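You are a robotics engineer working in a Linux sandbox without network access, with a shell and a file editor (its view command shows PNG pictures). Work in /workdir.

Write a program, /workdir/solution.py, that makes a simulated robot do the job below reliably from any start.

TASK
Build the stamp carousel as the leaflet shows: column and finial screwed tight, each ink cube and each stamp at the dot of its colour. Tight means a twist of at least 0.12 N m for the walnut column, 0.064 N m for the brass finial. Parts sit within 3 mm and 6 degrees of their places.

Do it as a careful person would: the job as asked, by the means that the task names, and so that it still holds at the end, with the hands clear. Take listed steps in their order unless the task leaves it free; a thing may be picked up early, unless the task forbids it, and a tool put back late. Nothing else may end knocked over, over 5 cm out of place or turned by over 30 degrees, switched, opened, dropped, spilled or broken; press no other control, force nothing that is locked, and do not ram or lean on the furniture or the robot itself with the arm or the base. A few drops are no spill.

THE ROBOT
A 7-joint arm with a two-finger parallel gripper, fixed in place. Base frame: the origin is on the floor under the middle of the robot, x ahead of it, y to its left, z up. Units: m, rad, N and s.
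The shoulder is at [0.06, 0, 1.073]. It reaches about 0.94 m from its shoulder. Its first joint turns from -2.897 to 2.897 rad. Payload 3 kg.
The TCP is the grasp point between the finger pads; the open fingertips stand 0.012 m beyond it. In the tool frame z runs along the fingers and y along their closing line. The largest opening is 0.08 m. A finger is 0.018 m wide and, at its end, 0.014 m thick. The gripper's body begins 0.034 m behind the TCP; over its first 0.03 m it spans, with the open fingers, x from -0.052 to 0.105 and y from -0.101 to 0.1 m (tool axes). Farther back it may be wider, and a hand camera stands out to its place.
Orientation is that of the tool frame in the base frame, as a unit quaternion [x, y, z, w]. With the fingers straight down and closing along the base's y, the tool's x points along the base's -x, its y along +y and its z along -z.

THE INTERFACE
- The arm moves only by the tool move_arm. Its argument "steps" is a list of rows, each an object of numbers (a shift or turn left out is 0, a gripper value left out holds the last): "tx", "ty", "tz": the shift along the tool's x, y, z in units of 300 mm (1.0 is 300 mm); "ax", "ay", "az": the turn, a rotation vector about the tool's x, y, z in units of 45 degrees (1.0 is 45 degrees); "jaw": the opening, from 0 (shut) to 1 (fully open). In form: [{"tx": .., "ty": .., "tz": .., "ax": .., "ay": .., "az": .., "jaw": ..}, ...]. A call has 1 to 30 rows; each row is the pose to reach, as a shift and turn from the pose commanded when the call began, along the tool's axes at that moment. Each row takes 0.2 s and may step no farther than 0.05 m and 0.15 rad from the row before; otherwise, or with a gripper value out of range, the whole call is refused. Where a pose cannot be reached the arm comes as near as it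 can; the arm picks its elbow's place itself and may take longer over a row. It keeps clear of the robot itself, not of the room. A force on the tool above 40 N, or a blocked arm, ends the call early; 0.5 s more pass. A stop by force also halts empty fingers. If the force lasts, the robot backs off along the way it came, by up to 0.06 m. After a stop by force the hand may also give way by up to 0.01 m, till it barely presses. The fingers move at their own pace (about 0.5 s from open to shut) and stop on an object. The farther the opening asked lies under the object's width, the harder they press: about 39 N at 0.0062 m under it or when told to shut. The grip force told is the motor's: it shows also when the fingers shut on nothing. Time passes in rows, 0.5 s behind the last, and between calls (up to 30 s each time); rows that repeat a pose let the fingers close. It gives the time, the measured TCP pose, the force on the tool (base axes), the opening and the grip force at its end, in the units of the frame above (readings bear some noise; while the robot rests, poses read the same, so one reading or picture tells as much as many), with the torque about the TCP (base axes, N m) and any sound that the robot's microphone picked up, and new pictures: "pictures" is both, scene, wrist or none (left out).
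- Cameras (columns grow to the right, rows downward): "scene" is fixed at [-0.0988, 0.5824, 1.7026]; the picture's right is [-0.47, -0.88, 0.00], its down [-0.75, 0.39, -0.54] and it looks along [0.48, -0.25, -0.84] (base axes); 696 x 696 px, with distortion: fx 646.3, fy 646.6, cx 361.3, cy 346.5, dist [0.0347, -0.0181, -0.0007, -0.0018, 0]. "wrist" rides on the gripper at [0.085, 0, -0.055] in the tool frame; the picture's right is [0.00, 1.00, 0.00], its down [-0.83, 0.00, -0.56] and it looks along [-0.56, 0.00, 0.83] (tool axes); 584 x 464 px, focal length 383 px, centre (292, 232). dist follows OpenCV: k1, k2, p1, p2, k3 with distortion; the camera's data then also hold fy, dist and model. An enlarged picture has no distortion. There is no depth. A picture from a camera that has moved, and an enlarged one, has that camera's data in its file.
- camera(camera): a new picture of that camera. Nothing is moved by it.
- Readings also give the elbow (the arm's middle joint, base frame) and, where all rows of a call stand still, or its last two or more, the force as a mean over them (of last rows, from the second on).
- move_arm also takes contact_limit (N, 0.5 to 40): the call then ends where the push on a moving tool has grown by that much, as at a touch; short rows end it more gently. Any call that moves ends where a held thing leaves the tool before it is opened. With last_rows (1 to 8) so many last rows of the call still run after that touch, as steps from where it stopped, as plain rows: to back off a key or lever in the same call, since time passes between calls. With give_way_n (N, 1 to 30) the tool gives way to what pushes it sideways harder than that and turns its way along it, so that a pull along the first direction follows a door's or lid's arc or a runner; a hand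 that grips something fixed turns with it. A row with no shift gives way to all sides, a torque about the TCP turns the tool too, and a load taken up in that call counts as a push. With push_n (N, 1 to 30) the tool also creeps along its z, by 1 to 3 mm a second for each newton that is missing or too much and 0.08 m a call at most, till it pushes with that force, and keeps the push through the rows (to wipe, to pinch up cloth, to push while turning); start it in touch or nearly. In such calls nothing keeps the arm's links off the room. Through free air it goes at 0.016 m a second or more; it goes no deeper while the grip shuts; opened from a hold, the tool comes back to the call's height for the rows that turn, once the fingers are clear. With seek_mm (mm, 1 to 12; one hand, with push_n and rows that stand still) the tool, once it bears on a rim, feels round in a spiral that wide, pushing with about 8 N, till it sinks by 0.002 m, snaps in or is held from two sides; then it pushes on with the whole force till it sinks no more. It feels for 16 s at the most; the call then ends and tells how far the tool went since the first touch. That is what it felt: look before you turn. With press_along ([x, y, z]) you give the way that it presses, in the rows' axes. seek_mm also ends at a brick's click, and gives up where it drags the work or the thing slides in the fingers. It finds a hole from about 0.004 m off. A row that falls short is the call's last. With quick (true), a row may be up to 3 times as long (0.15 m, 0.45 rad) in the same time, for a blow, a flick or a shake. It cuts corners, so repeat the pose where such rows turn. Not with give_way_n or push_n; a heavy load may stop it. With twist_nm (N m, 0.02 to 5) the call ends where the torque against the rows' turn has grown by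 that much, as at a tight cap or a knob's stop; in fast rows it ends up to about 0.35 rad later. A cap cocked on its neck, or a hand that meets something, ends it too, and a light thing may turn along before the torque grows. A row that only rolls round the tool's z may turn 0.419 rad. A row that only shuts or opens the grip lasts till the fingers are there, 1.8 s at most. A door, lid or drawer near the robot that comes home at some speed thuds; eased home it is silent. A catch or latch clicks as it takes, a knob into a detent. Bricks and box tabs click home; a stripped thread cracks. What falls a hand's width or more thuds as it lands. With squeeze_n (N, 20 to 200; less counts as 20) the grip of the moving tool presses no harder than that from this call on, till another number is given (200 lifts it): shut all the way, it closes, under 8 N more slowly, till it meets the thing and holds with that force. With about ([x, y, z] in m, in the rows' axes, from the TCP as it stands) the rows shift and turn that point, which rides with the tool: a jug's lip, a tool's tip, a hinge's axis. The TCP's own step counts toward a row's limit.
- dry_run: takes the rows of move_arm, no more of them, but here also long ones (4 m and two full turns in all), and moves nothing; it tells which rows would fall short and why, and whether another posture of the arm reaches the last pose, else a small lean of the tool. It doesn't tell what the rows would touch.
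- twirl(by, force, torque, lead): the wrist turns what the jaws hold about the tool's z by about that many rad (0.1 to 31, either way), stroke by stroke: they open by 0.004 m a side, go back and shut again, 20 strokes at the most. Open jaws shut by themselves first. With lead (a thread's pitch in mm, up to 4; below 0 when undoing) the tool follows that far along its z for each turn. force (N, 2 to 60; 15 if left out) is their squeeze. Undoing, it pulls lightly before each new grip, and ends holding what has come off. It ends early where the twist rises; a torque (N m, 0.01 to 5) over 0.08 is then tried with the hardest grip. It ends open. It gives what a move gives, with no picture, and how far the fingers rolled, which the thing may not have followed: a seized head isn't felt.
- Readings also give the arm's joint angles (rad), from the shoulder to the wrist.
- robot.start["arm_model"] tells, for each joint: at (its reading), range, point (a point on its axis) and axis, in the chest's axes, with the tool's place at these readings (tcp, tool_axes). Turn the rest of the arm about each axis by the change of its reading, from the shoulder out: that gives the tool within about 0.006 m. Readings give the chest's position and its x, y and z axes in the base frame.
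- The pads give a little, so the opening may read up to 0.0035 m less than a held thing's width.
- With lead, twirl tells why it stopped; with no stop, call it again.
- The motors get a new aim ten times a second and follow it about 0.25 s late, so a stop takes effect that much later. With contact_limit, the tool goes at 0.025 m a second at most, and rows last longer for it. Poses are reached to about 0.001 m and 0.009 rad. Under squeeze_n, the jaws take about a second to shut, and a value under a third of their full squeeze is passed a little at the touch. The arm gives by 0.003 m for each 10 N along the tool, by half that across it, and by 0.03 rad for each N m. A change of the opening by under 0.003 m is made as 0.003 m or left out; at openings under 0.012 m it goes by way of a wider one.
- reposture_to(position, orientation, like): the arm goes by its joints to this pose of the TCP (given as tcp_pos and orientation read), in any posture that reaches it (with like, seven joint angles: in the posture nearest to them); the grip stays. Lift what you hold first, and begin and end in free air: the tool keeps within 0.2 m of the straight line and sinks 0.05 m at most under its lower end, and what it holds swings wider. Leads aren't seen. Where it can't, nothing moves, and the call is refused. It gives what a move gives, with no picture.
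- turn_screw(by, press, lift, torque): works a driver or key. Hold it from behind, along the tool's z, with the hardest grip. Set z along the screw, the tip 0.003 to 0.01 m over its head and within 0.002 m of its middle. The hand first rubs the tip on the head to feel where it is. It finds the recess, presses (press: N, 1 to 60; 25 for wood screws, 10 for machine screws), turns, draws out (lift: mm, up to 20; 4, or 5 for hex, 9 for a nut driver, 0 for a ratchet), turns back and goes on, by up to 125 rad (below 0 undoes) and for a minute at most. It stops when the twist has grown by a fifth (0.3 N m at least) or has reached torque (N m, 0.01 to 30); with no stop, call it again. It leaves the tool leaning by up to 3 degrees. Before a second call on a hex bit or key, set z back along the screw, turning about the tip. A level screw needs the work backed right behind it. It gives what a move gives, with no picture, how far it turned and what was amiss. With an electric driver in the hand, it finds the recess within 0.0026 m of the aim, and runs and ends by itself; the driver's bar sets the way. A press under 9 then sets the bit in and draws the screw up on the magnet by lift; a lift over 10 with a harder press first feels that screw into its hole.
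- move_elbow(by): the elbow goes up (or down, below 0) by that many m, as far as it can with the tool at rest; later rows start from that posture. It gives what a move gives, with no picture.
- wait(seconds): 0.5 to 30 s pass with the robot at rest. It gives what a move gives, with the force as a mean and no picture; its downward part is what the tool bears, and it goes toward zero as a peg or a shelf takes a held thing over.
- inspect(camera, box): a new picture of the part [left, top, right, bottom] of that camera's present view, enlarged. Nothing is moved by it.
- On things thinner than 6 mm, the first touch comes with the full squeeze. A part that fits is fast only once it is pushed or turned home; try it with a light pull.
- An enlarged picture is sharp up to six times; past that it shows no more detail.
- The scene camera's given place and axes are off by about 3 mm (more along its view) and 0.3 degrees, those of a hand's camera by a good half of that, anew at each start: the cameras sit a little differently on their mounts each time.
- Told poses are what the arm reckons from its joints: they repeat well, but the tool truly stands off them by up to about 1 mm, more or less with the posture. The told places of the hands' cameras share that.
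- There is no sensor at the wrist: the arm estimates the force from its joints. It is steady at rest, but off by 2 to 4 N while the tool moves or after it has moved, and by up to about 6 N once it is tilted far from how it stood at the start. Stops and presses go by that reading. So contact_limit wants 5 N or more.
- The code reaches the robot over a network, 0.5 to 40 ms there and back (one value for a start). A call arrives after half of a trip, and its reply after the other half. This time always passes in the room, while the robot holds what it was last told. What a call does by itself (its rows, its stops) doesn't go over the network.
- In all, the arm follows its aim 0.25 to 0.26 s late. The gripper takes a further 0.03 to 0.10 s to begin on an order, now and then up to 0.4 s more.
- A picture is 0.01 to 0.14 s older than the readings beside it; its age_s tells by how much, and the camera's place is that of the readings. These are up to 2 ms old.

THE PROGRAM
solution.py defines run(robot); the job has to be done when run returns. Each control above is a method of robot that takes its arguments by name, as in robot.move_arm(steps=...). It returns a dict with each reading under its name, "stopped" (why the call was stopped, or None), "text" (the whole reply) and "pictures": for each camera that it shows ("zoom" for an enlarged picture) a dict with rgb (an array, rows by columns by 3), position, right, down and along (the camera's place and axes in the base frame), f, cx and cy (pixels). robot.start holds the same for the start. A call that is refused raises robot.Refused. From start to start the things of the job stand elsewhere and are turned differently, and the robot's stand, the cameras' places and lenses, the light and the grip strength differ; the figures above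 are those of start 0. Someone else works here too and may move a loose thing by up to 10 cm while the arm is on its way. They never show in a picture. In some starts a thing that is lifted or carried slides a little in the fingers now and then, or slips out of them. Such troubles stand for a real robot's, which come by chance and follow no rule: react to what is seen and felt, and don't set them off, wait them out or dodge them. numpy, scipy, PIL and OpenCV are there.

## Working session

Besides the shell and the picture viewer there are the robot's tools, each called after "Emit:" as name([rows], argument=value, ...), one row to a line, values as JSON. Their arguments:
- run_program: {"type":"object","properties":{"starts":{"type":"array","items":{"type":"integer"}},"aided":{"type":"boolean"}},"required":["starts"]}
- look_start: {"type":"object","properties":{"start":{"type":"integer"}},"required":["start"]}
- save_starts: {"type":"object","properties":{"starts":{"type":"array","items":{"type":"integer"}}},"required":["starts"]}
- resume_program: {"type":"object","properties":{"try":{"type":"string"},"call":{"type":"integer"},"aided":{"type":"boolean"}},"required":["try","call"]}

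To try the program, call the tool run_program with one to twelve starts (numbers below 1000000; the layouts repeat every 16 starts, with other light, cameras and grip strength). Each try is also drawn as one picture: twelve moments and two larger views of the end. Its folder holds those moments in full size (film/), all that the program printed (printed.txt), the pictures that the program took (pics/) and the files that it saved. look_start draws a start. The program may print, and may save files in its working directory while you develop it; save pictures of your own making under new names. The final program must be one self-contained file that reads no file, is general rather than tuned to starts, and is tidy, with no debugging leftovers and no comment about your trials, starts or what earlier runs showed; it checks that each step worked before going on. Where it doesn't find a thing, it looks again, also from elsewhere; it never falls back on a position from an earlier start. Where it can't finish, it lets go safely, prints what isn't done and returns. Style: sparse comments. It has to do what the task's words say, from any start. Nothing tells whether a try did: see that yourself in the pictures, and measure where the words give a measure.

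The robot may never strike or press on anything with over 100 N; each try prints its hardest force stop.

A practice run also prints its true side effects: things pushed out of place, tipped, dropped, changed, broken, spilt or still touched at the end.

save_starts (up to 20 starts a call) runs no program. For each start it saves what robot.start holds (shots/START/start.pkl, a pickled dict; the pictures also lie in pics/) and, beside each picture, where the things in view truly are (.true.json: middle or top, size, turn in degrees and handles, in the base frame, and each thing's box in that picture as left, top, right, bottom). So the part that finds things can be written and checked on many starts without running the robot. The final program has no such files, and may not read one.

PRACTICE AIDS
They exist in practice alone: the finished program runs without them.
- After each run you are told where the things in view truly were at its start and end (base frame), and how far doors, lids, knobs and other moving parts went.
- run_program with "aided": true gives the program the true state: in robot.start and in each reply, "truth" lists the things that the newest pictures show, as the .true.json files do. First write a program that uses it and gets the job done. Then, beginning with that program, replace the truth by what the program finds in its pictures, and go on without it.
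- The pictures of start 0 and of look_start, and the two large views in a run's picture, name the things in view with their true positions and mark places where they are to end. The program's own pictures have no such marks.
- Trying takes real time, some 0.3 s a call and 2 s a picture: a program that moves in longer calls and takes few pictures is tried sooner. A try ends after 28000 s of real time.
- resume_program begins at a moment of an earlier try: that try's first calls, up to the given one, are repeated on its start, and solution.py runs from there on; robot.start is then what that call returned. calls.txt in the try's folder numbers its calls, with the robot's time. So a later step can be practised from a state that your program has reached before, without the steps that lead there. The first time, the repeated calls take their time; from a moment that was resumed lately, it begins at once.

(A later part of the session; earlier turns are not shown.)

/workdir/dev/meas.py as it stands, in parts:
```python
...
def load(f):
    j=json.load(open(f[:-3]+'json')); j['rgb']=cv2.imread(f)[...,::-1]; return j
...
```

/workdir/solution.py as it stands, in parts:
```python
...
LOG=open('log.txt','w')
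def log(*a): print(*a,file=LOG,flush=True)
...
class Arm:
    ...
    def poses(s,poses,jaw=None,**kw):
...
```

View /workdir/dev/t.png

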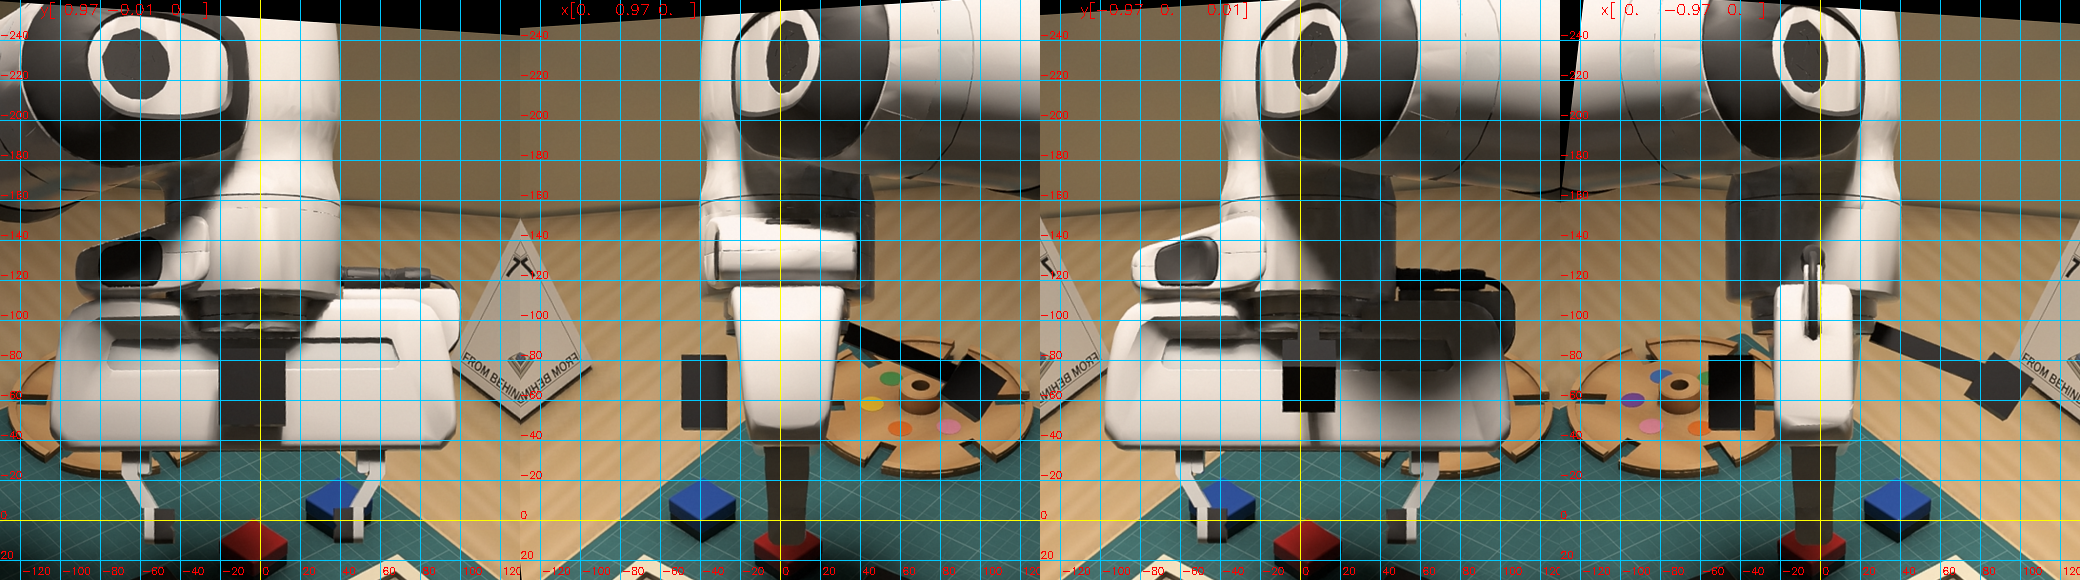

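```bash
mkdir -p /workdir/dev/src; cd /workdir/dev/src; cat > a_geometry.py <<'E'
"""Builds the stamp carousel: ink cubes, column, wheel, finial and stamps, in the leaflet's order."""
import itertools

import cv2
import numpy as np
from scipy.spatial import ConvexHull
from scipy.spatial.transform import Rotation

MM = 1e-3
X, Y, Z = np.eye(3)
norm = np.linalg.norm


class Trouble(Exception):
    """A step did not work out; it may be tried again."""


# ---------------------------------------------------------------- geometry

def turn(vector):
    angle = norm(vector)
    if angle < 1e-12:
        return np.eye(3)
    x, y, z = np.asarray(vector) / angle
    k = np.array([[0, -z, y], [z, 0, -x], [-y, x, 0]])
    return np.eye(3) + np.sin(angle) * k + (1 - np.cos(angle)) * k @ k


def turn_vector(R):
    return Rotation.from_matrix(R).as_rotvec()


def unit(v):
    return v / (norm(v, axis=-1, keepdims=True) + 1e-12)


def angle_between(a, b):
    return np.arccos(np.clip(unit(a) @ unit(b), -1, 1))


def swing(a, b):
    """The least turn vector that takes direction a to direction b."""
    return unit(np.cross(a, b)) * angle_between(a, b)


def wrap(angle, period=2 * np.pi):
    return (angle + period / 2) % period - period / 2


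def heading(v):
    return np.arctan2(v[1], v[0])


def level(angle):
    return np.array([np.cos(angle), np.sin(angle), 0.0])


def tool_down(yaw):
    """Fingers straight down, with the tool's x (the camera's side) heading along yaw."""
    return turn(Z * yaw) @ np.diag([1.0, -1.0, -1.0])


class Pose:
    def __init__(self, p, R=None):
        self.p = np.array(p, float)
        self.R = np.eye(3) if R is None else R

    def __matmul__(self, other):
        return Pose(self.place(other.p), self.R @ other.R)

    def __add__(self, shift):
        return Pose(self.p + shift, self.R)

    def inverse(self):
        return Pose(-self.p @ self.R, self.R.T)

    def place(self, points):
        return self.p + points @ self.R.T

    def local(self, points):
        return (points - self.p) @ self.R

    def turned(self, vector, about):
        R = turn(vector)
        return Pose(about + R @ (self.p - about), R @ self.R)

    @property
    def axis(self):
        return self.R[:, 2]

    @property
    def yaw(self):
        return heading(self.R[:, 0])

    @property
    def tilt(self):
        return angle_between(self.axis, Z)


# ---------------------------------------------------------------- shapes of the kit (in mm)

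def ring(r, z, centre=(0, 0), n=36):
    a = np.arange(n) * 2 * np.pi / n
    return np.c_[centre[0] + r * np.cos(a), centre[1] + r * np.sin(a), np.full(n, z)]


def square(half, z, centre=(0, 0)):
    return np.array([(centre[0] + half * x, centre[1] + half * y, z) for x, y in ((1, 1), (-1, 1), (-1, -1), (1, -1))])


def lathe(*profile):
    return np.vstack([ring(r, z) for r, z in profile])


def block(xs, ys, zs):
    return np.array(list(itertools.product(xs, ys, zs)), float)


def closed(points):
    return np.vstack([points, points[:1]])


def along_line(line, spacing):
    """Evenly spaced points of a polyline, with its direction there."""
    length = np.r_[0, np.cumsum(norm(np.diff(line, axis=0), axis=1))]
    n = max(2, int(round(length[-1] / spacing)))
    at = (np.arange(n) + 0.5) * length[-1] / n
    i = np.clip(np.searchsorted(length, at) - 1, 0, len(line) - 2)
    direction = unit(line[i + 1] - line[i])
    return line[i] + direction * (at - length[i])[:, None], direction


class Shape:
    """Convex pieces, and the creases and printed edges that show on them."""

    def __init__(self, pieces, creases=(), spacing=2.0):
        self.pieces = [piece * MM for piece in pieces]
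        hulls = [ConvexHull(piece) for piece in self.pieces]
        self.planes = [np.unique(np.round(hull.equations, 6), axis=0) for hull in hulls]
        self.corners = np.vstack(self.pieces)
        low, high = self.corners.min(0), self.corners.max(0)
        self.middle = (low + high) / 2
        self.radius = norm(self.corners - self.middle, axis=1).max()
        lines = [along_line(line * MM, spacing * MM) for line in creases]
        self.creases = [np.vstack([line[k] for line in lines] + [np.zeros((0, 3))]) for k in (0, 1)]
        wires = np.vstack([self.corners] + [
            along_line(hull.points[pair], 4 * MM)[0]
            for hull in hulls for face in hull.simplices for pair in (face[:2], face[1:], face[::2])])
        self.skin = wires[np.unique(np.round(wires / (4 * MM)), axis=0, return_index=True)[1]]

    def gap(self, points):
        return np.min([(points @ planes[:, :3].T + planes[:, 3]).max(1) for planes in self.planes], axis=0)

    def hides(self, points, eye, shrink=0.3 * MM):
        """Which of the points lie behind or inside the shape, as seen from the eye."""
        hidden = np.zeros(len(points), bool)
        for planes in self.planes:
            height = points @ planes[:, :3].T + planes[:, 3] + shrink
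            slope = (eye - points) @ planes[:, :3].T
            at = -height / np.where(abs(slope) < 1e-12, 1e-12, slope)
            enters = np.where(slope < 0, at, 0).max(1)
            leaves = np.where(slope < 0, 1, at).min(1)
            hidden |= np.maximum(enters, 0) < np.minimum(leaves, 1)
        return hidden


def rings(*circles):
    return [closed(ring(r, z)) for r, z in circles]


def rounded_box(half, low, high, r):
    points = []
    for up, around in itertools.product(np.radians([0, 45, 90]), np.radians([0, 45, 90])):
        x, y = half - r + r * np.cos(up) * np.array([np.cos(around), np.sin(around)])
        rise = r * (1 - np.sin(up))
        points.append(block((-x, x), (-y, y), (low + rise, high - rise)))
    return np.unique(np.round(np.vstack(points), 6), axis=0)


RECESSES = [(44, 44), (-44, 44), (-44, -44), (44, -44)]
FOOT_TOP, RECESS_FLOOR, STUD_TOP = 18 * MM, 12.5 * MM, 30 * MM
COLUMN_SHOULDER, COLUMN_TOP, FINIAL_SEAT = 95 * MM, 125 * MM, 116.3 * MM
WHEEL_DISC, WHEEL_RADIUS, STAMP_RADIUS, KNOB_UNDERSIDE = 5 * MM, 80 * MM, 60 * MM, 44 * MM


def foot_shape():
    slab = block((-75, 75), (-75, 75), (0, 12.4))
    bars = [(-72, -60.75), (-27.25, 27.25), (60.75, 72)]
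    plate = [block(bar, (-72, 72), (12, 18)) for bar in bars] + [block((-72, 72), bar, (12, 18)) for bar in bars]
    creases = [closed(square(71.9, 18))]
    for centre in RECESSES:
        creases += [closed(square(16.75, 18, centre)), closed(ring(10.9, 12.6, centre))]
    return Shape([slab, *plate, lathe((4, 18), (4, 29), (2.9, 30))], creases, 3.0)


def wheel_shape():
    rim = np.radians(np.linspace(4.6, 55.4, 7))
    sector = [(79.6 * np.cos(a), 79.6 * np.sin(a)) for a in rim] + [(10.8, 6.25)]
    sector = np.array([(x, y, z) for x, y in sector for z in (0, 5)])
    notch = np.array([(73, 6.25, 5), (53, 6.25, 5), (53, -6.25, 5), (73, -6.25, 5)])
    pieces, creases = [lathe((53, 0), (53, 5)), lathe((15, 5), (15, 19), (14, 20))], rings((6.4, 20), (15, 5.1))
    for k in range(6):
        R = turn(Z * k * np.pi / 3)
        pieces.append(sector @ R.T)
        creases += [notch @ R.T, closed(ring(8.45, 5.2, (34, 0))) @ R.T]
    return Shape(pieces, creases, 2.5)


SHAPES = {
    "foot": foot_shape(),
    "wheel": wheel_shape(),
    "cube": Shape([rounded_box(16, 10, 21, 1.5), rounded_box(15, 0, 11, 1.0)], [closed(square(15.4, 20.8))]),
    "stamp": Shape([lathe((16, 1), (16, 12), (5, 17)), lathe((5, 16), (5, 45)),
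                    lathe((9, 44), (12, 47), (12, 58.5), (8, 64))], rings((16, 12), (5, 17), (8, 64))),
    "column": Shape([lathe((14, 0), (14, 4), (11, 7)), lathe((11, 6), (11, 89)), lathe((11, 88), (14, 92), (14, 95)),
                     lathe((6, 94), (6, 115), (4.5, 116.5)), lathe((3, 116), (3, 124), (2, 125))],
                    rings((14, 4), (14, 95), (6, 95), (6, 115))),
    "finial": Shape([lathe((12, 0), (13, 1.5), (13, 16), (8, 21))], rings((13, 16), (8, 21), (3.5, 0), (12, 0))),
    "peg": Shape([lathe((4, 0), (4, 13))]),
}
BOARD_HALF, BOARD_THICKNESS = np.array([380, 135]) * MM, 9 * MM


# ---------------------------------------------------------------- shape of the hand (tool frame, mm)

HAND_BODY = [block((-22, 22), (-103, 103), (-60, -34)), block((-31, 31), (-106, 106), (-118, -55)),
             block((-53, -28), (-18, 18), (-84, -44)), block((20, 85), (-10, 10), (-102, -68)),
             block((76, 110), (-14, 14), (-85, -49)), block((-46, 46), (-95, 95), (-165, -110))]


def finger_blocks(opening):
    half = opening / 2 / MM
    parts = (((-9, 9), (0, 14.5), (-6, 12)), ((-10, 10), (3, 21), (-16, -6)), ((-11, 11), (8, 27), (-35, -16)))
    return [block(xs, side * (half + np.array(ys)), zs) for side in (-1, 1) for xs, ys, zs in parts]


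def finger_shape(opening):
    half = opening / 2 / MM
    pieces = []
    for side in (-1, 1):
        pad = block((-9.3, 9.3), side * (half + np.array([0.6, 15])), (-6, 12.3))
        arm = np.vstack([block((-10, 10), side * (half + np.array([7, 15])), [-5]),
                         block((-11.5, 11.5), side * (half + np.array([13, 28])), (-35, -24))])
        pieces += [pad, arm]
    return Shape(pieces)
E
cat > b_arm.py <<'E'


# ---------------------------------------------------------------- the arm

class Chain:
    """The arm's kinematics, for planning with the elbow on top."""
    FREE = [0, 1, 3, 4, 5, 6]
    MARGIN = np.array([0.1, 0.1, 0.1, 0.15, 0.3, 0.15, 0.3])
    LEAST_BEND = 0.62

    def __init__(self, start):
        model = start["arm_model"]
        chest = Pose(start["chest position"], np.array(start["chest axes"], float).T)
        self.at = np.array(model["at"])
        self.points = chest.place(np.array(model["point"]))
        self.axes = unit(np.array(model["axis"]) @ chest.R.T)
        self.tool = Pose(start["tcp_pos"], Rotation.from_quat(start["orientation"]).as_matrix())
        self.shoulder = self.points[0]
        self.low, self.high = np.array(model["range"]).T + np.outer([1, -1], self.MARGIN)
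        self.low[3] = self.LEAST_BEND

    def forward(self, q):
        link, points, axes = Pose(np.zeros(3)), [], []
        for point, axis, change in zip(self.points, self.axes, q - self.at):
            points.append(link.place(point))
            axes.append(link.R @ axis)
            link = link.turned(axes[-1] * change, points[-1])
        return link @ self.tool, np.array(points), np.array(axes)

    def bearing(self, p):
        return heading(p - self.shoulder)

    def solve(self, pose, seed=None):
        """Joint angles for a tool pose, or None if it is not comfortably within reach."""
        wrist = pose.p - 0.21 * pose.axis
        if not 0.2 < norm(wrist - self.shoulder) < 0.81:
            return None
        if seed is None:
            bearing = self.bearing(wrist)
            q = np.array([bearing, 0.4, 0, 1.9, 0, 0.8, wrap(bearing + np.pi - lean_and_yaw(pose.R)[1] + 0.8) - 0.8])
        else:
            q = np.array(seed)
            q[2] = 0
        for _ in range(30):
            tool, points, axes = self.forward(q)
            error = np.r_[pose.p - tool.p, 0.3 * turn_vector(pose.R @ tool.R.T)]
            if norm(error) < 5e-4:
                return q if np.all((self.low < q) & (q < self.high)) else None
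            J = np.hstack([np.cross(axes, tool.p - points), 0.3 * axes]).T[:, self.FREE]
            step = J.T @ np.linalg.solve(J @ J.T + 1e-4 * np.eye(6), error)
            q[self.FREE] += step * min(1, 0.5 / abs(step).max())
            q[3] = max(q[3], self.LEAST_BEND - 0.08)
        return None


def lean_and_yaw(R):
    lean = swing(-Z, R[:, 2])
    return lean, heading(turn(-lean) @ R[:, 0])


def glide(a, b, yaw_hint=0.0, shift=0.045, angle=0.13):
    """Poses from a to b; of the ways round, the one whose change of yaw is nearest to the hint."""
    (lean_a, yaw_a), (lean_b, yaw_b) = lean_and_yaw(a.R), lean_and_yaw(b.R)
    change = yaw_hint + wrap(yaw_b - yaw_a - yaw_hint)
    n = int(max(norm(b.p - a.p) / shift, (abs(change) + norm(lean_b - lean_a)) / angle)) + 1
    return [Pose(a.p + (b.p - a.p) * t, turn(lean_a + (lean_b - lean_a) * t) @ tool_down(yaw_a + change * t))
            for t in np.arange(1, n + 1) / n]


class Arm:
    FULL_OPENING = 0.08

    def __init__(self, robot):
        self.robot = robot
        self.chain = Chain(robot.start)
        self.read(robot.start)

    def read(self, reply):
        self.reply = reply
        self.pose = Pose(reply["tcp_pos"], Rotation.from_quat(reply["orientation"]).as_matrix())
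        self.joints = np.array(reply["joint angles"])
        self.opening = reply["opening"]
        self.grip = reply["gripper_force"]
        return reply["stopped"]

    def follow(self, poses, opening=None, **options):
        """Runs through the poses; returns why the arm stopped early, if it did."""
        calls = -(-len(poses) // 30)
        size = -(-len(poses) // calls)
        for first in range(0, len(poses), size):
            rows = []
            for pose in poses[first:first + size]:
                step = self.pose.inverse() @ pose
                values = np.r_[step.p / 0.3, turn_vector(step.R) / (np.pi / 4)]
                rows.append(dict(zip(("tx", "ty", "tz", "ax", "ay", "az"), map(float, values))))
                if opening is not None:
                    rows[-1]["jaw"] = float(min(opening / self.FULL_OPENING, 1))
            stopped = self.read(self.robot.move_arm(steps=rows, pictures="none", **options))
            if stopped:
                return stopped
            if norm(self.pose.p - poses[first:first + size][-1].p) > 0.012:
                return "fell short"
        return None

    def move(self, pose, shift=0.03, **options):
        return self.follow(glide(self.pose, pose, shift=shift), **options)

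    def settle(self, pose, within=0.35 * MM):
        for _ in range(4):
            if norm(self.pose.p - pose.p) < within and norm(turn_vector(pose.R @ self.pose.R.T)) < 0.006:
                break
            stopped = self.move(pose)
            if stopped:
                return stopped
        return None

    def creep(self, pose, limit=6, shift=2 * MM):
        """A slow, straight move that ends at a touch."""
        return self.move(pose, shift=shift, contact_limit=limit)

    def set_jaws(self, opening):
        row = {"jaw": float(min(opening / self.FULL_OPENING, 1))}
        self.read(self.robot.move_arm(steps=[row, row], pictures="none"))

    def raise_elbow(self):
        if abs(self.joints[2]) > 0.35:
            self.read(self.robot.move_elbow(by=0.3))
E
cd /workdir; cat > dev/survey_tail.py <<'E'


def run(robot):
    import pickle
    arm=Arm(robot); T={t['name']:t for t in robot.start['truth']}
    F=np.array(T['carousel foot']['centre']); C=np.array(T['walnut column']['centre']); Wh=np.array(T['notched wheel']['centre'])
    S=np.mean([t['centre'] for n,t in T.items() if 'stamp' in n],axis=0); d=unit((S-Wh)*[1,1,0]); n=np.cross(Z,d); n*=np.sign(n@F)
    mount=Pose([.085,0,-.0555],np.array([[0,1,0],[-.827,0,-.562],[-.562,0,.827]]).T)
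    out=[]; LOG=open('log.txt','w')
    def go(pose):
        q=arm.chain.solve(pose)
        hint=wrap(arm.chain.bearing(pose.p)-arm.chain.bearing(arm.pose.p))-(q[6]-arm.joints[6])
        s=arm.follow(glide(arm.pose,pose,hint)); print(s,np.round(q,2),arm.joints,np.round((arm.pose.p-pose.p)*1e3,1),file=LOG); arm.raise_elbow(); print('   ',arm.joints,file=LOG)
    def pic(cam,box=None,tag=''):
        r=robot.inspect(camera=cam,box=box) if box else robot.camera(camera=cam)
        p=r['pictures']['zoom' if box else cam]; out.append(dict(tag=tag,cam=cam,pic=p,tool=(arm.pose.p,arm.pose.R),opening=arm.opening,truth=r['truth']))
    def view(t,yaw,slant,dist):
        R=tool_down(yaw)@turn(Y*(np.radians(34.2)-slant)); return Pose(t-R@mount.axis*dist-R@mount.p,R)
    arm.raise_elbow()
    for s in (-.27,0,.27):
        t=F+d*s-n*.04
        for slant,dist in ((.25,.42),(.45,.42),(.1,.42),(.25,.36)):
            v=view(t,heading(-n),slant,dist)
            if arm.chain.solve(v) is not None: go(v); pic('wrist',tag='survey'); break
        if s!=0: pic('scene',[0,0,696,696],'scene')
    for rel in (1.6,3.1,4.6,6.1):
        v=Pose(F*[1,1,0]+Z*.96,tool_down(arm.chain.bearing(F)+rel)); go(v); pic('wrist',tag='calib')
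    for name,t in T.items():
        if not(t['tilt'] or 'finial' in name or 'black' in name or 'column' in name or 'wheel' in name): continue
        c=np.array(t['centre']); k=0
        for rel in (2.5,3.8,3.1,1.6,4.6):
            v=view(c+Z*0,arm.chain.bearing(c)+rel,.55,.30 if 'column' in name else .27)
            if arm.chain.solve(v) is None or k>1: continue
            go(v); k+=1; h=383*(SHAPES[name.split()[-1]].radius+.02)/.27
            pic('wrist',[int(292-h*1.26),int(232-h),int(292+h*1.26),int(232+h)],name)
    pickle.dump(dict(start=robot.start,pics=out),open('log.pkl','wb'))
E
cat dev/src/a_geometry.py dev/src/b_arm.py dev/survey_tail.py > solution.py; python3 - <<'E'
import time,pickle; t=time.time()
import sys; sys.path.insert(0,'/workdir')
from solution import *
print(time.time()-t,{k:(len(s.skin),len(s.creases[0]),[len(p) for p in s.planes]) for k,s in SHAPES.items()})
c=Chain(pickle.load(open('/workdir/shots/2/start.pkl','rb')))
t=time.time()
for r in (.28,.32,.6,.76,.79,.8): 
    for rel in (1.2,3.14,6.4): print(r,rel,(lambda q:None if q is None else np.round(q,2))(c.solve(Pose([.06,r,.8],tool_down(np.pi/2+rel)))),end='; ')
    print()
print(time.time()-t)
for tl in (10,20,30,40,50,60):
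    print(tl,max([r for r in np.arange(.7,.95,.005) if c.solve(Pose([.06,r,.805],tool_down(np.pi/2+np.pi)@turn(Y*np.radians(-tl)))) is not None]+[0]),end='; ')
E
```

```text
0.592381477355957 {'foot': (1628, 464, [6, 6, 6, 6, 6, 6, 6, 74]), 'wheel': (1666, 306, [38, 74, 10, 10, 10, 10, 10, 10]), 'cube': (188, 62, [62, 78]), 'stamp': (402, 91, [74, 38, 110]), 'column': (762, 126, [74, 38, 74, 74, 74]), 'finial': (166, 115, [110]), 'peg': (34, 0, [38])}
0.28 1.2 None; 0.28 3.14 None; 0.28 6.4 None; 
0.32 1.2 None; 0.32 3.14 None; 0.32 6.4 None; 
0.6 1.2 None; 0.6 3.14 [ 1.57  0.58  0.    2.02 -0.    0.54  0.  ]; 0.6 6.4 [ 1.57  0.58  0.    2.01  0.    0.55 -3.26]; 
0.76 1.2 None; 0.76 3.14 [ 1.57  1.02  0.    1.18 -0.    0.94  0.  ]; 0.76 6.4 [ 1.57  1.03  0.    1.17  0.    0.94 -3.26]; 
0.79 1.2 None; 0.79 3.14 [ 1.57  1.19  0.    0.87 -0.    1.08  0.  ]; 0.79 6.4 [ 1.57  1.2   0.    0.86  0.    1.09 -3.26]; 
0.8 1.2 None; 0.8 3.14 [ 1.57  1.28  0.    0.7  -0.    1.16  0.  ]; 0.8 6.4 [ 1.57  1.3   0.    0.67  0.    1.18 -3.26]; 
0.01855182647705078
10 0.8350000000000001; 20 0.8600000000000001; 30 0.8800000000000001; 40 0.8950000000000001; 50 0.9000000000000001; 60 0.8950000000000001; 
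```

```bash
cd /workdir; sed -i 's/MARGIN = np.array(\[0.1, 0.1, 0.1, 0.15, 0.3, 0.15, 0.3\])/MARGIN = np.array([0.1, 0.1, 0.1, 0.07, 0.3, 0.15, 0.3])/' dev/src/b_arm.py
python3 - <<'E'
s=open('dev/survey_tail.py').read()
s=s.replace("for slant,dist in ((.25,.42),(.45,.42),(.1,.42),(.25,.36)):","for slant,dist in ((.3,.42),(.45,.42),(.6,.42),(.15,.42),(0,.42),(.75,.42)):")
open('dev/survey_tail.py','w').write(s)
E
cat dev/src/a_geometry.py dev/src/b_arm.py dev/survey_tail.py > solution.py
```

```text
(no output)
```

Emit:
run_program(starts=[14,17,3,9,6,20,29,0], aided=true)

```text
start 14: the program ran to its end; ended at 62 s after 37 calls; force stops 0; side effects: none; picture: runs/010_start14/film.png
truly, at the start (base frame, m): carousel foot middle [0.134, 0.475, 0.764], turned 0.0 degrees; red ink cube middle [-0.001, 0.48, 0.759], turned 8.0 degrees; green ink cube middle [-0.056, 0.334, 0.759], turned 137.0 degrees; blue ink cube middle [-0.001, 0.55, 0.759], turned 8.0 degrees; black ink cube middle [0.023, 0.335, 0.759], turned 47.0 degrees; notched wheel middle [-0.178, 0.508, 0.759], turned -105.0 degrees; pink flower stamp middle [0.438, 0.586, 0.781], turned -159.0 degrees; orange flower stamp middle [0.349, 0.385, 0.781], turned 0.0 degrees; yellow flower stamp middle [0.449, 0.46, 0.781], turned 0.0 degrees; green flower stamp middle [0.423, 0.378, 0.781], turned 144.0 degrees; blue flower stamp middle [0.349, 0.545, 0.781], turned 0.0 degrees; purple flower stamp middle [0.354, 0.465, 0.781], turned 0.0 degrees; walnut column middle [0.269, 0.535, 0.811], turned 0.0 degrees; brass finial middle [0.251, 0.291, 0.75], turned -124.0 degrees; teal craft board middle [0.134, 0.465, 0.751], turned 0.0 degrees
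truly, at the end (base frame, m): carousel foot middle [0.134, 0.475, 0.764], turned 0.0 degrees; red ink cube middle [-0.001, 0.48, 0.759], turned 8.0 degrees; green ink cube middle [-0.056, 0.334, 0.759], turned 137.0 degrees; blue ink cube middle [-0.001, 0.55, 0.759], turned 8.0 degrees; black ink cube middle [0.023, 0.335, 0.759], turned 47.0 degrees; notched wheel middle [-0.178, 0.508, 0.759], turned -105.0 degrees; pink flower stamp middle [0.438, 0.586, 0.781], turned -159.0 degrees; orange flower stamp middle [0.349, 0.385, 0.781], turned 0.0 degrees; yellow flower stamp middle [0.449, 0.46, 0.781], turned 0.0 degrees; green flower stamp middle [0.423, 0.378, 0.781], turned 144.0 degrees; blue flower stamp middle [0.349, 0.545, 0.781], turned 0.0 degrees; purple flower stamp middle [0.354, 0.465, 0.781], turned 0.0 degrees; walnut column middle [0.269, 0.535, 0.811], turned 0.0 degrees; brass finial middle [0.251, 0.291, 0.75], turned -124.0 degrees; teal craft board middle [0.134, 0.465, 0.751], turned 0.0 degrees

start 17: the program ran to its end; ended at 65 s after 48 calls; force stops 0; side effects: none; picture: runs/010_start17/film.png
truly, at the start (base frame, m): carousel foot middle [0.482, 0.342, 0.764], turned -44.0 degrees; red ink cube middle [0.388, 0.44, 0.759], turned -36.0 degrees; green ink cube middle [0.294, 0.311, 0.757], turned -170.0 degrees; blue ink cube middle [0.437, 0.49, 0.759], turned -36.0 degrees; black ink cube middle [0.336, 0.386, 0.759], turned -50.0 degrees; notched wheel middle [0.27, 0.592, 0.759], turned -25.0 degrees; pink flower stamp middle [0.769, 0.195, 0.781], turned -53.0 degrees; orange flower stamp middle [0.507, 0.017, 0.747], turned -100.0 degrees; yellow flower stamp middle [0.729, 0.103, 0.781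], turned -165.0 degrees; green flower stamp middle [0.664, 0.018, 0.781], turned -2.0 degrees; blue flower stamp middle [0.684, 0.242, 0.781], turned -44.0 degrees; purple flower stamp middle [0.649, 0.175, 0.781], turned -23.0 degrees; walnut column middle [0.62, 0.291, 0.811], turned -44.0 degrees; brass finial middle [0.399, 0.202, 0.75], turned -88.0 degrees; teal craft board middle [0.475, 0.335, 0.751], turned -44.0 degrees
truly, at the end (base frame, m): carousel foot middle [0.482, 0.342, 0.764], turned -44.0 degrees; red ink cube middle [0.388, 0.44, 0.759], turned -36.0 degrees; green ink cube middle [0.294, 0.311, 0.757], turned -170.0 degrees; blue ink cube middle [0.437, 0.49, 0.759], turned -36.0 degrees; black ink cube middle [0.336, 0.386, 0.759], turned -50.0 degrees; notched wheel middle [0.27, 0.592, 0.759], turned -25.0 degrees; pink flower stamp middle [0.769, 0.195, 0.781], turned -53.0 degrees; orange flower stamp middle [0.507, 0.017, 0.747], turned -100.0 degrees; yellow flower stamp middle [0.729, 0.103, 0.781], turned -165.0 degrees; green flower stamp middle [0.664, 0.018, 0.781], turned -2.0 degrees; blue flower stamp middle [0.684, 0.242, 0.781], turned -44.0 degrees; purple flower stamp middle [0.649, 0.175, 0.781], turned -23.0 degrees; walnut column middle [0.62, 0.291, 0.811], turned -44.0 degrees; brass finial middle [0.399, 0.202, 0.75], turned -88.0 degrees; teal craft board middle [0.475, 0.335, 0.751], turned -44.0 degrees

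start 3: the program ran to its end; ended at 64 s after 47 calls; force stops 0; side effects: none; picture: runs/010_start3/film.png
truly, at the start (base frame, m): carousel foot middle [0.134, 0.617, 0.764], turned 0.0 degrees; red ink cube middle [-0.001, 0.622, 0.759], turned 8.0 degrees; green ink cube middle [-0.067, 0.46, 0.756], turned -155.0 degrees; blue ink cube middle [-0.001, 0.692, 0.759], turned 8.0 degrees; black ink cube middle [-0.002, 0.515, 0.759], turned 82.0 degrees; notched wheel middle [-0.208, 0.632, 0.759], turned 68.0 degrees; pink flower stamp middle [0.433, 0.675, 0.781], turned 79.0 degrees; orange flower stamp middle [0.349, 0.474, 0.781], turned 111.0 degrees; yellow flower stamp middle [0.449, 0.602, 0.781], turned 0.0 degrees; green flower stamp middle [0.576, 0.486, 0.754], turned 89.0 degrees; blue flower stamp middle [0.335, 0.706, 0.781], turned -121.0 degrees; purple flower stamp middle [0.354, 0.607, 0.781], turned 0.0 degrees; walnut column middle [0.269, 0.677, 0.811], turned 0.0 degrees; brass finial middle [0.234, 0.511, 0.759], turned -90.0 degrees
truly, at the end (base frame, m): carousel foot middle [0.134, 0.617, 0.764], turned 0.0 degrees; red ink cube middle [-0.001, 0.622, 0.759], turned 8.0 degrees; green ink cube middle [-0.067, 0.46, 0.756], turned -155.0 degrees; blue ink cube middle [-0.001, 0.692, 0.759], turned 8.0 degrees; black ink cube middle [-0.002, 0.515, 0.759], turned 82.0 degrees; notched wheel middle [-0.208, 0.632, 0.759], turned 68.0 degrees; pink flower stamp middle [0.433, 0.675, 0.781], turned 79.0 degrees; orange flower stamp middle [0.349, 0.474, 0.781], turned 111.0 degrees; yellow flower stamp middle [0.449, 0.602, 0.781], turned 0.0 degrees; green flower stamp middle [0.576, 0.486, 0.754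], turned 89.0 degrees; blue flower stamp middle [0.335, 0.706, 0.781], turned -121.0 degrees; purple flower stamp middle [0.354, 0.607, 0.781], turned 0.0 degrees; walnut column middle [0.269, 0.677, 0.811], turned 0.0 degrees; brass finial middle [0.234, 0.511, 0.759], turned -90.0 degrees; teal craft board middle [0.134, 0.607, 0.751], turned 0.0 degrees

start 9: the program ran to its end; ended at 53 s after 38 calls; force stops 0; side effects: none; picture: runs/010_start9/film.png
truly, at the start (base frame, m): carousel foot middle [0.17, 0.511, 0.764], turned 0.0 degrees; red ink cube middle [0.035, 0.516, 0.759], turned 8.0 degrees; green ink cube middle [-0.011, 0.389, 0.759], turned 113.0 degrees; blue ink cube middle [0.022, 0.63, 0.759], turned 54.0 degrees; black ink cube middle [0.011, 0.458, 0.759], turned 166.0 degrees; notched wheel middle [-0.162, 0.473, 0.759], turned 56.0 degrees; pink flower stamp middle [0.48, 0.576, 0.781], turned 0.0 degrees; orange flower stamp middle [0.368, 0.384, 0.781], turned 38.0 degrees; yellow flower stamp middle [0.503, 0.484, 0.781], turned -174.0 degrees; green flower stamp middle [0.437, 0.375, 0.781], turned 126.0 degrees; blue flower stamp middle [0.385, 0.581, 0.781], turned 0.0 degrees; purple flower stamp middle [0.39, 0.501, 0.781], turned 0.0 degrees; walnut column middle [0.305, 0.571, 0.811], turned 0.0 degrees; brass finial middle [0.305, 0.451, 0.759], turned 0.0 degrees; teal craft board middle [0.17, 0.501, 0.751], turned 0.0 degrees
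truly, at the end (base frame, m): carousel foot middle [0.17, 0.511, 0.764], turned 0.0 degrees; red ink cube middle [0.035, 0.516, 0.759], turned 8.0 degrees; green ink cube middle [-0.011, 0.389, 0.759], turned 113.0 degrees; black ink cube middle [0.011, 0.458, 0.759], turned 166.0 degrees; notched wheel middle [-0.162, 0.473, 0.759], turned 56.0 degrees; pink flower stamp middle [0.48, 0.576, 0.781], turned 0.0 degrees; orange flower stamp middle [0.368, 0.384, 0.781], turned 38.0 degrees; yellow flower stamp middle [0.503, 0.484, 0.781], turned -174.0 degrees; green flower stamp middle [0.437, 0.375, 0.781], turned 126.0 degrees; blue flower stamp middle [0.385, 0.581, 0.781], turned 0.0 degrees; purple flower stamp middle [0.39, 0.501, 0.781], turned 0.0 degrees; walnut column middle [0.305, 0.571, 0.811], turned 0.0 degrees; brass finial middle [0.305, 0.451, 0.759], turned 0.0 degrees; teal craft board middle [0.17, 0.501, 0.751], turned 0.0 degrees

start 6: the program ran to its end; ended at 49 s after 33 calls; force stops 0; side effects: none; picture: runs/010_start6/film.png
truly, at the start (base frame, m): carousel foot middle [0.276, 0.617, 0.764], turned 0.0 degrees; red ink cube middle [0.141, 0.622, 0.759], turned 8.0 degrees; green ink cube middle [0.017, 0.519, 0.759], turned -109.0 degrees; blue ink cube middle [0.137, 0.725, 0.759], turned -130.0 degrees; black ink cube middle [0.161, 0.482, 0.759], turned 27.0 degrees; notched wheel middle [-0.023, 0.653, 0.759], turned 52.0 degrees; pink flower stamp middle [0.576, 0.721, 0.781], turned 135.0 degrees; orange flower stamp middle [0.487, 0.482, 0.781], turned 147.0 degrees; yellow flower stamp middle [0.591, 0.602, 0.781], turned 0.0 degrees; green flower stamp middle [0.571, 0.493, 0.781],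 turned 65.0 degrees; blue flower stamp middle [0.507, 0.733, 0.781], turned -61.0 degrees; purple flower stamp middle [0.484, 0.556, 0.781], turned 23.0 degrees; walnut column middle [0.411, 0.677, 0.811], turned 0.0 degrees; brass finial middle [0.411, 0.557, 0.759], turned 0.0 degrees; teal craft board middle [0.276, 0.607, 0.751], turned 0.0 degrees
truly, at the end (base frame, m): carousel foot middle [0.276, 0.617, 0.764], turned 0.0 degrees; red ink cube middle [0.141, 0.622, 0.759], turned 8.0 degrees; green ink cube middle [0.017, 0.519, 0.759], turned -109.0 degrees; blue ink cube middle [0.137, 0.725, 0.759], turned -130.0 degrees; black ink cube middle [0.161, 0.482, 0.759], turned 27.0 degrees; notched wheel middle [-0.023, 0.653, 0.759], turned 52.0 degrees; pink flower stamp middle [0.576, 0.721, 0.781], turned 135.0 degrees; orange flower stamp middle [0.487, 0.482, 0.781], turned 147.0 degrees; yellow flower stamp middle [0.591, 0.602, 0.781], turned 0.0 degrees; green flower stamp middle [0.571, 0.493, 0.781], turned 65.0 degrees; blue flower stamp middle [0.507, 0.733, 0.781], turned -61.0 degrees; purple flower stamp middle [0.484, 0.556, 0.781], turned 23.0 degrees; walnut column middle [0.411, 0.677, 0.811], turned 0.0 degrees; brass finial middle [0.411, 0.557, 0.759], turned 0.0 degrees; teal craft board middle [0.276, 0.607, 0.751], turned 0.0 degrees

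start 20: the program ran to its end; ended at 57 s after 38 calls; force stops 0; side effects: none; picture: runs/010_start20/film.png
truly, at the start (base frame, m): carousel foot middle [0.24, 0.511, 0.764], turned 0.0 degrees; red ink cube middle [0.105, 0.516, 0.759], turned 8.0 degrees; green ink cube middle [0.047, 0.396, 0.759], turned 95.0 degrees; blue ink cube middle [0.105, 0.586, 0.759], turned 8.0 degrees; black ink cube middle [0.115, 0.383, 0.759], turned -140.0 degrees; notched wheel middle [-0.11, 0.586, 0.759], turned -135.0 degrees; pink flower stamp middle [0.55, 0.576, 0.781], turned 0.0 degrees; orange flower stamp middle [0.461, 0.414, 0.781], turned -44.0 degrees; yellow flower stamp middle [0.573, 0.457, 0.781], turned -33.0 degrees; green flower stamp middle [0.542, 0.311, 0.753], turned 152.0 degrees; blue flower stamp middle [0.437, 0.605, 0.781], turned 42.0 degrees; purple flower stamp middle [0.443, 0.497, 0.781], turned 125.0 degrees; walnut column middle [0.375, 0.571, 0.811], turned 0.0 degrees; brass finial middle [0.39, 0.385, 0.759], turned -82.0 degrees; teal craft board middle [0.24, 0.501, 0.751], turned 0.0 degrees
truly, at the end (base frame, m): carousel foot middle [0.24, 0.511, 0.764], turned 0.0 degrees; red ink cube middle [0.105, 0.516, 0.759], turned 8.0 degrees; blue ink cube middle [0.105, 0.586, 0.759], turned 8.0 degrees; notched wheel middle [-0.11, 0.586, 0.759], turned -135.0 degrees; pink flower stamp middle [0.55, 0.576, 0.781], turned 0.0 degrees; orange flower stamp middle [0.461, 0.414, 0.781], turned -44.0 degrees; yellow flower stamp middle [0.573, 0.457, 0.781], turned -33.0 degrees; green flower stamp middle [0.542, 0.311, 0.753], turned 152.0 degrees; blue flower stamp middle [0.437, 0.605, 0.781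], turned 42.0 degrees; purple flower stamp middle [0.443, 0.497, 0.781], turned 125.0 degrees; walnut column middle [0.375, 0.571, 0.811], turned 0.0 degrees; brass finial middle [0.39, 0.385, 0.759], turned -82.0 degrees; teal craft board middle [0.24, 0.501, 0.751], turned 0.0 degrees

start 29: the program ran to its end; ended at 59 s after 42 calls; force stops 0; side effects: none; picture: runs/010_start29/film.png
truly, at the start (base frame, m): carousel foot middle [0.17, 0.581, 0.764], turned 0.0 degrees; red ink cube middle [0.035, 0.586, 0.759], turned 8.0 degrees; green ink cube middle [-0.08, 0.47, 0.759], turned -72.0 degrees; blue ink cube middle [0.035, 0.656, 0.759], turned 8.0 degrees; black ink cube middle [0.05, 0.47, 0.759], turned -22.0 degrees; notched wheel middle [-0.154, 0.581, 0.759], turned -133.0 degrees; pink flower stamp middle [0.48, 0.646, 0.781], turned 0.0 degrees; orange flower stamp middle [0.415, 0.449, 0.781], turned 26.0 degrees; yellow flower stamp middle [0.525, 0.508, 0.781], turned -44.0 degrees; green flower stamp middle [0.614, 0.454, 0.754], turned 99.0 degrees; blue flower stamp middle [0.385, 0.651, 0.781], turned 0.0 degrees; purple flower stamp middle [0.409, 0.595, 0.781], turned -161.0 degrees; walnut column middle [0.305, 0.641, 0.811], turned 0.0 degrees; brass finial middle [0.272, 0.449, 0.759], turned 14.0 degrees; teal craft board middle [0.17, 0.571, 0.751], turned 0.0 degrees
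truly, at the end (base frame, m): carousel foot middle [0.17, 0.581, 0.764], turned 0.0 degrees; green ink cube middle [-0.08, 0.47, 0.759], turned -72.0 degrees; blue ink cube middle [0.035, 0.656, 0.759], turned 8.0 degrees; black ink cube middle [0.05, 0.47, 0.759], turned -22.0 degrees; notched wheel middle [-0.154, 0.581, 0.759], turned -133.0 degrees; pink flower stamp middle [0.48, 0.646, 0.781], turned 0.0 degrees; orange flower stamp middle [0.415, 0.449, 0.781], turned 26.0 degrees; yellow flower stamp middle [0.525, 0.508, 0.781], turned -44.0 degrees; green flower stamp middle [0.614, 0.454, 0.754], turned 99.0 degrees; blue flower stamp middle [0.385, 0.651, 0.781], turned 0.0 degrees; purple flower stamp middle [0.409, 0.595, 0.781], turned -161.0 degrees; walnut column middle [0.305, 0.641, 0.811], turned 0.0 degrees; brass finial middle [0.272, 0.449, 0.759], turned 14.0 degrees; teal craft board middle [0.17, 0.571, 0.751], turned 0.0 degrees

start 0: the program ran to its end; ended at 57 s after 41 calls; force stops 0; side effects: none; picture: runs/010_start0/film.png
truly, at the start (base frame, m): carousel foot middle [0.454, 0.251, 0.764], turned -87.0 degrees; red ink cube middle [0.389, 0.44, 0.759], turned -37.0 degrees; green ink cube middle [0.214, 0.395, 0.758], turned -93.0 degrees; blue ink cube middle [0.439, 0.49, 0.759], turned -37.0 degrees; black ink cube middle [0.3, 0.351, 0.759], turned -76.0 degrees; notched wheel middle [0.225, 0.582, 0.759], turned 100.0 degrees; pink flower stamp middle [0.776, 0.215, 0.781], turned 172.0 degrees; orange flower stamp middle [0.576, 0.09, 0.781], turned 68.0 degrees; yellow flower stamp middle [0.71, 0.105, 0.781], turned -45.0 degrees; green flower stamp middle [0.649, 0.03, 0.781],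 turned 90.0 degrees; blue flower stamp middle [0.713, 0.244, 0.781], turned 27.0 degrees; purple flower stamp middle [0.677, 0.166, 0.781], turned 57.0 degrees; walnut column middle [0.619, 0.288, 0.811], turned -45.0 degrees; brass finial middle [0.584, 0.2, 0.759], turned -98.0 degrees
truly, at the end (base frame, m): carousel foot middle [0.454, 0.251, 0.764], turned -87.0 degrees; red ink cube middle [0.389, 0.44, 0.759], turned -37.0 degrees; green ink cube middle [0.214, 0.395, 0.758], turned -93.0 degrees; blue ink cube middle [0.439, 0.49, 0.759], turned -37.0 degrees; black ink cube middle [0.3, 0.351, 0.759], turned -76.0 degrees; notched wheel middle [0.225, 0.582, 0.759], turned 100.0 degrees; pink flower stamp middle [0.776, 0.215, 0.781], turned 172.0 degrees; orange flower stamp middle [0.576, 0.09, 0.781], turned 68.0 degrees; yellow flower stamp middle [0.71, 0.105, 0.781], turned -45.0 degrees; green flower stamp middle [0.649, 0.03, 0.781], turned 90.0 degrees; blue flower stamp middle [0.713, 0.244, 0.781], turned 27.0 degrees; purple flower stamp middle [0.677, 0.166, 0.781], turned 57.0 degrees; walnut column middle [0.619, 0.288, 0.811], turned -45.0 degrees; brass finial middle [0.584, 0.2, 0.759], turned -98.0 degrees; teal craft board middle [0.474, 0.334, 0.751], turned -45.0 degrees
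```

```bash
cd /workdir; ls runs; head -12 runs/*_start14/log.txt | cut -c1-200
```

```text
002_start0
003_start15
004_start1
005_start2
006_start2
007_start2
008_start2
009_start1
010_start0
010_start14
010_start17
010_start20
010_start29
010_start3
010_start6
010_start9
None [ 1.99 -0.17  0.    2.18  0.14  1.39  0.44] [ 1.613 -0.178  0.354  2.176  0.185  1.403  0.394] [-0.3  0.5  0. ]
    [ 1.613 -0.178  0.354  2.178  0.188  1.403  0.396]
None [ 1.41 -0.33  0.    2.34 -0.03  1.43 -0.09] [ 1.382 -0.328  0.021  2.337 -0.019  1.431 -0.098] [ 0.7 -0.3 -0.7]
    [ 1.382 -0.328  0.021  2.337 -0.019  1.431 -0.098]
None [ 0.88 -0.04  0.    2.04 -0.17  1.39 -0.57] [ 1.15  -0.037 -0.26   2.033 -0.185  1.393 -0.557] [-1.2  1.5  1.1]
    [ 1.15  -0.037 -0.26   2.033 -0.185  1.393 -0.557]
None [ 1.42 -0.04  0.    2.43 -0.    0.75  1.54] [ 1.285 -0.04   0.131  2.429  0.014  0.752  1.534] [-1.  -0.6  0.4]
    [ 1.285 -0.04   0.131  2.429  0.014  0.752  1.534]
None [ 1.42 -0.04  0.    2.43  0.    0.75  0.04] [ 1.276 -0.042  0.138  2.435  0.005  0.745  0.03 ] [ 1.1 -1.3  0.1]
    [ 1.276 -0.042  0.138  2.435  0.005  0.745  0.03 ]
None [ 1.42 -0.04  0.    2.43  0.    0.75 -1.46] [ 1.272 -0.037  0.145  2.429  0.01   0.749 -1.464] [-0.2  0.3  0.2]
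    [ 1.272 -0.037  0.145  2.429  0.01   0.749 -1.464]
```

```bash
cd /workdir; cat > dev/data.py <<'E'
import pickle,glob,json,numpy as np,cv2
def truths(s):
    T={}
    for f in glob.glob(f'/workdir/shots/{s%16}/pics/*.true.json'):
        for t in json.load(open(f))['things']: T[t['name']]=t
    return T
def surveys():
    for d in sorted(glob.glob('/workdir/runs/010_start*')):
        s=int(d.split('start')[1]); L=pickle.load(open(d+'/log.pkl','rb')); T=truths(s)
        for p in L['pics']:
            for t in p['truth']: T[t['name']]=t
        yield s,L,T
def short(n):
    w=n.split(); return w[0]+' '+w[-1] if w[-1] in('cube','stamp') else w[-1]
E
cat > dev/colstat.py <<'E'
import sys; sys.path[:0]=['/workdir','/workdir/dev']
from solution import *; from data import *
def proj(p,P):
    d=P-p['position']; z=d@p['along']; return np.c_[p['cx']+p['f']*(d@p['right'])/z,p['cy']+p['f']*(d@p['down'])/z]
S={}
for s,L,T in surveys():
    row=[]
    for e in L['pics']:
        if e['tag'] not in('survey','scene','calib'): continue
        p=e['pic']; im=cv2.GaussianBlur(p['rgb'],(0,0),.7).astype('f'); H,W=im.shape[:2]; M={}; allm=np.zeros((H,W),np.uint8)
        def fill(pieces,pose):
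            m=np.zeros((H,W),np.uint8)
            for pc in pieces:
                if ((pose.place(pc)-p['position'])@p['along']).min()>.05: cv2.fillConvexPoly(m,cv2.convexHull(np.round(proj(p,pose.place(pc))-.5).astype(np.int32)),1)
            return m
        for n,t in T.items():
            k=n.split()[-1]
            if k not in SHAPES: continue
            pose=Pose(t['centre'][:2]+[t['centre'][2]-t['size'][2]/2],turn(Z*np.radians(t['yaw']))); m=fill(SHAPES[k].pieces,pose); allm|=cv2.dilate(m,np.ones((15,15)))
            if t['tilt']: allm|=cv2.dilate(m,np.ones((55,55))); continue
            if k=='cube': m=fill([square(16,21)*MM],pose)
            if k=='column': m=fill(SHAPES[k].pieces[:3],pose)
            M[short(n)]=cv2.erode(m,np.ones((5,5)))
        b=T['teal craft board']; bp=Pose(b['centre'][:2]+[.749],turn(Z*np.radians(b['yaw'])))
        M['mat']=fill([block((-.36,.36),(-.12,.12),[0])],bp)&~allm
        M['wood']=fill([block((-.45,.45),(-.17,.22),[-.009])],bp)&~fill([block((-.39,.39),(-.145,.145),[0])],bp)&~allm
        if e['cam']=='wrist':
            for m in M.values(): m[325:]=0
        mat=np.median(im[M['mat']>0],axis=0); row.append(e['cam'][0]+' %d %.2f %.2f'%(mat[1],mat[0]/mat[1],mat[2]/mat[1]))
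        g=np.array([.53,1,.98])/(mat/mat[1]); hsv=cv2.cvtColor(im*g.astype('f')/255,cv2.COLOR_RGB2HSV)
        for n,m in M.items():
            v=hsv[m>0]
            if len(v)>20: S.setdefault(n,[]).append(np.c_[v[np.random.choice(len(v),60)],np.full(60,mat[1]/255)])
    print(s,' | '.join(row[:7]))
for n,v in S.items():
    v=np.vstack(v); h0=np.degrees(np.angle(np.exp(1j*np.radians(v[:,0])).mean()))%360; h=(v[:,0]-h0+180)%360-180+h0
    print('%-13s H'%n,np.percentile(h,[5,25,50,75,95]).round(0),'S',np.percentile(v[:,1],[5,25,50,75,95]).round(2),'V/mat',np.percentile(v[:,2]/v[:,3],[5,50,95]).round(2))
E
python3 dev/colstat.py; python3 - <<'E'
import sys; sys.path[:0]=['/workdir','/workdir/dev']
from data import *
ims=[]
for s,L,T in surveys():
    if s in(14,17,9):
        a=[e['pic']['rgb'][...,::-1] for e in L['pics'] if e['tag']=='survey']; a+=[e['pic']['rgb'][...,::-1] for e in L['pics'] if 'finial' in e['tag'] or 'black' in e['tag']][1:3]
        a+=[a[-1]]*(5-len(a)); ims.append(np.hstack([cv2.resize(x,(350,278),interpolation=cv2.INTER_AREA) for x in a]))
cv2.imwrite('/workdir/dev/t.png',np.vstack(ims))
E
```

```text
numpy/_core/fromnumeric.py:3860: RuntimeWarning: Mean of empty slice.
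  return _methods._mean(a, axis=axis, dtype=dtype,
numpy/_core/_methods.py:136: RuntimeWarning: invalid value encountered in divide
  ret = um.true_divide(
Traceback (most recent call last):
  File "/workdir/dev/colstat.py", line 29, in <module>
    mat=np.median(im[M['mat']>0],axis=0); row.append(e['cam'][0]+' %d %.2f %.2f'%(mat[1],mat[0]/mat[1],mat[2]/mat[1]))
                                                                 ~~~~~~~~~~~~~~~^~~~~~~~~~~~~~~~~~~~~~~~~~~~~~~~~~~~~
ValueError: cannot convert float NaN to integer
```

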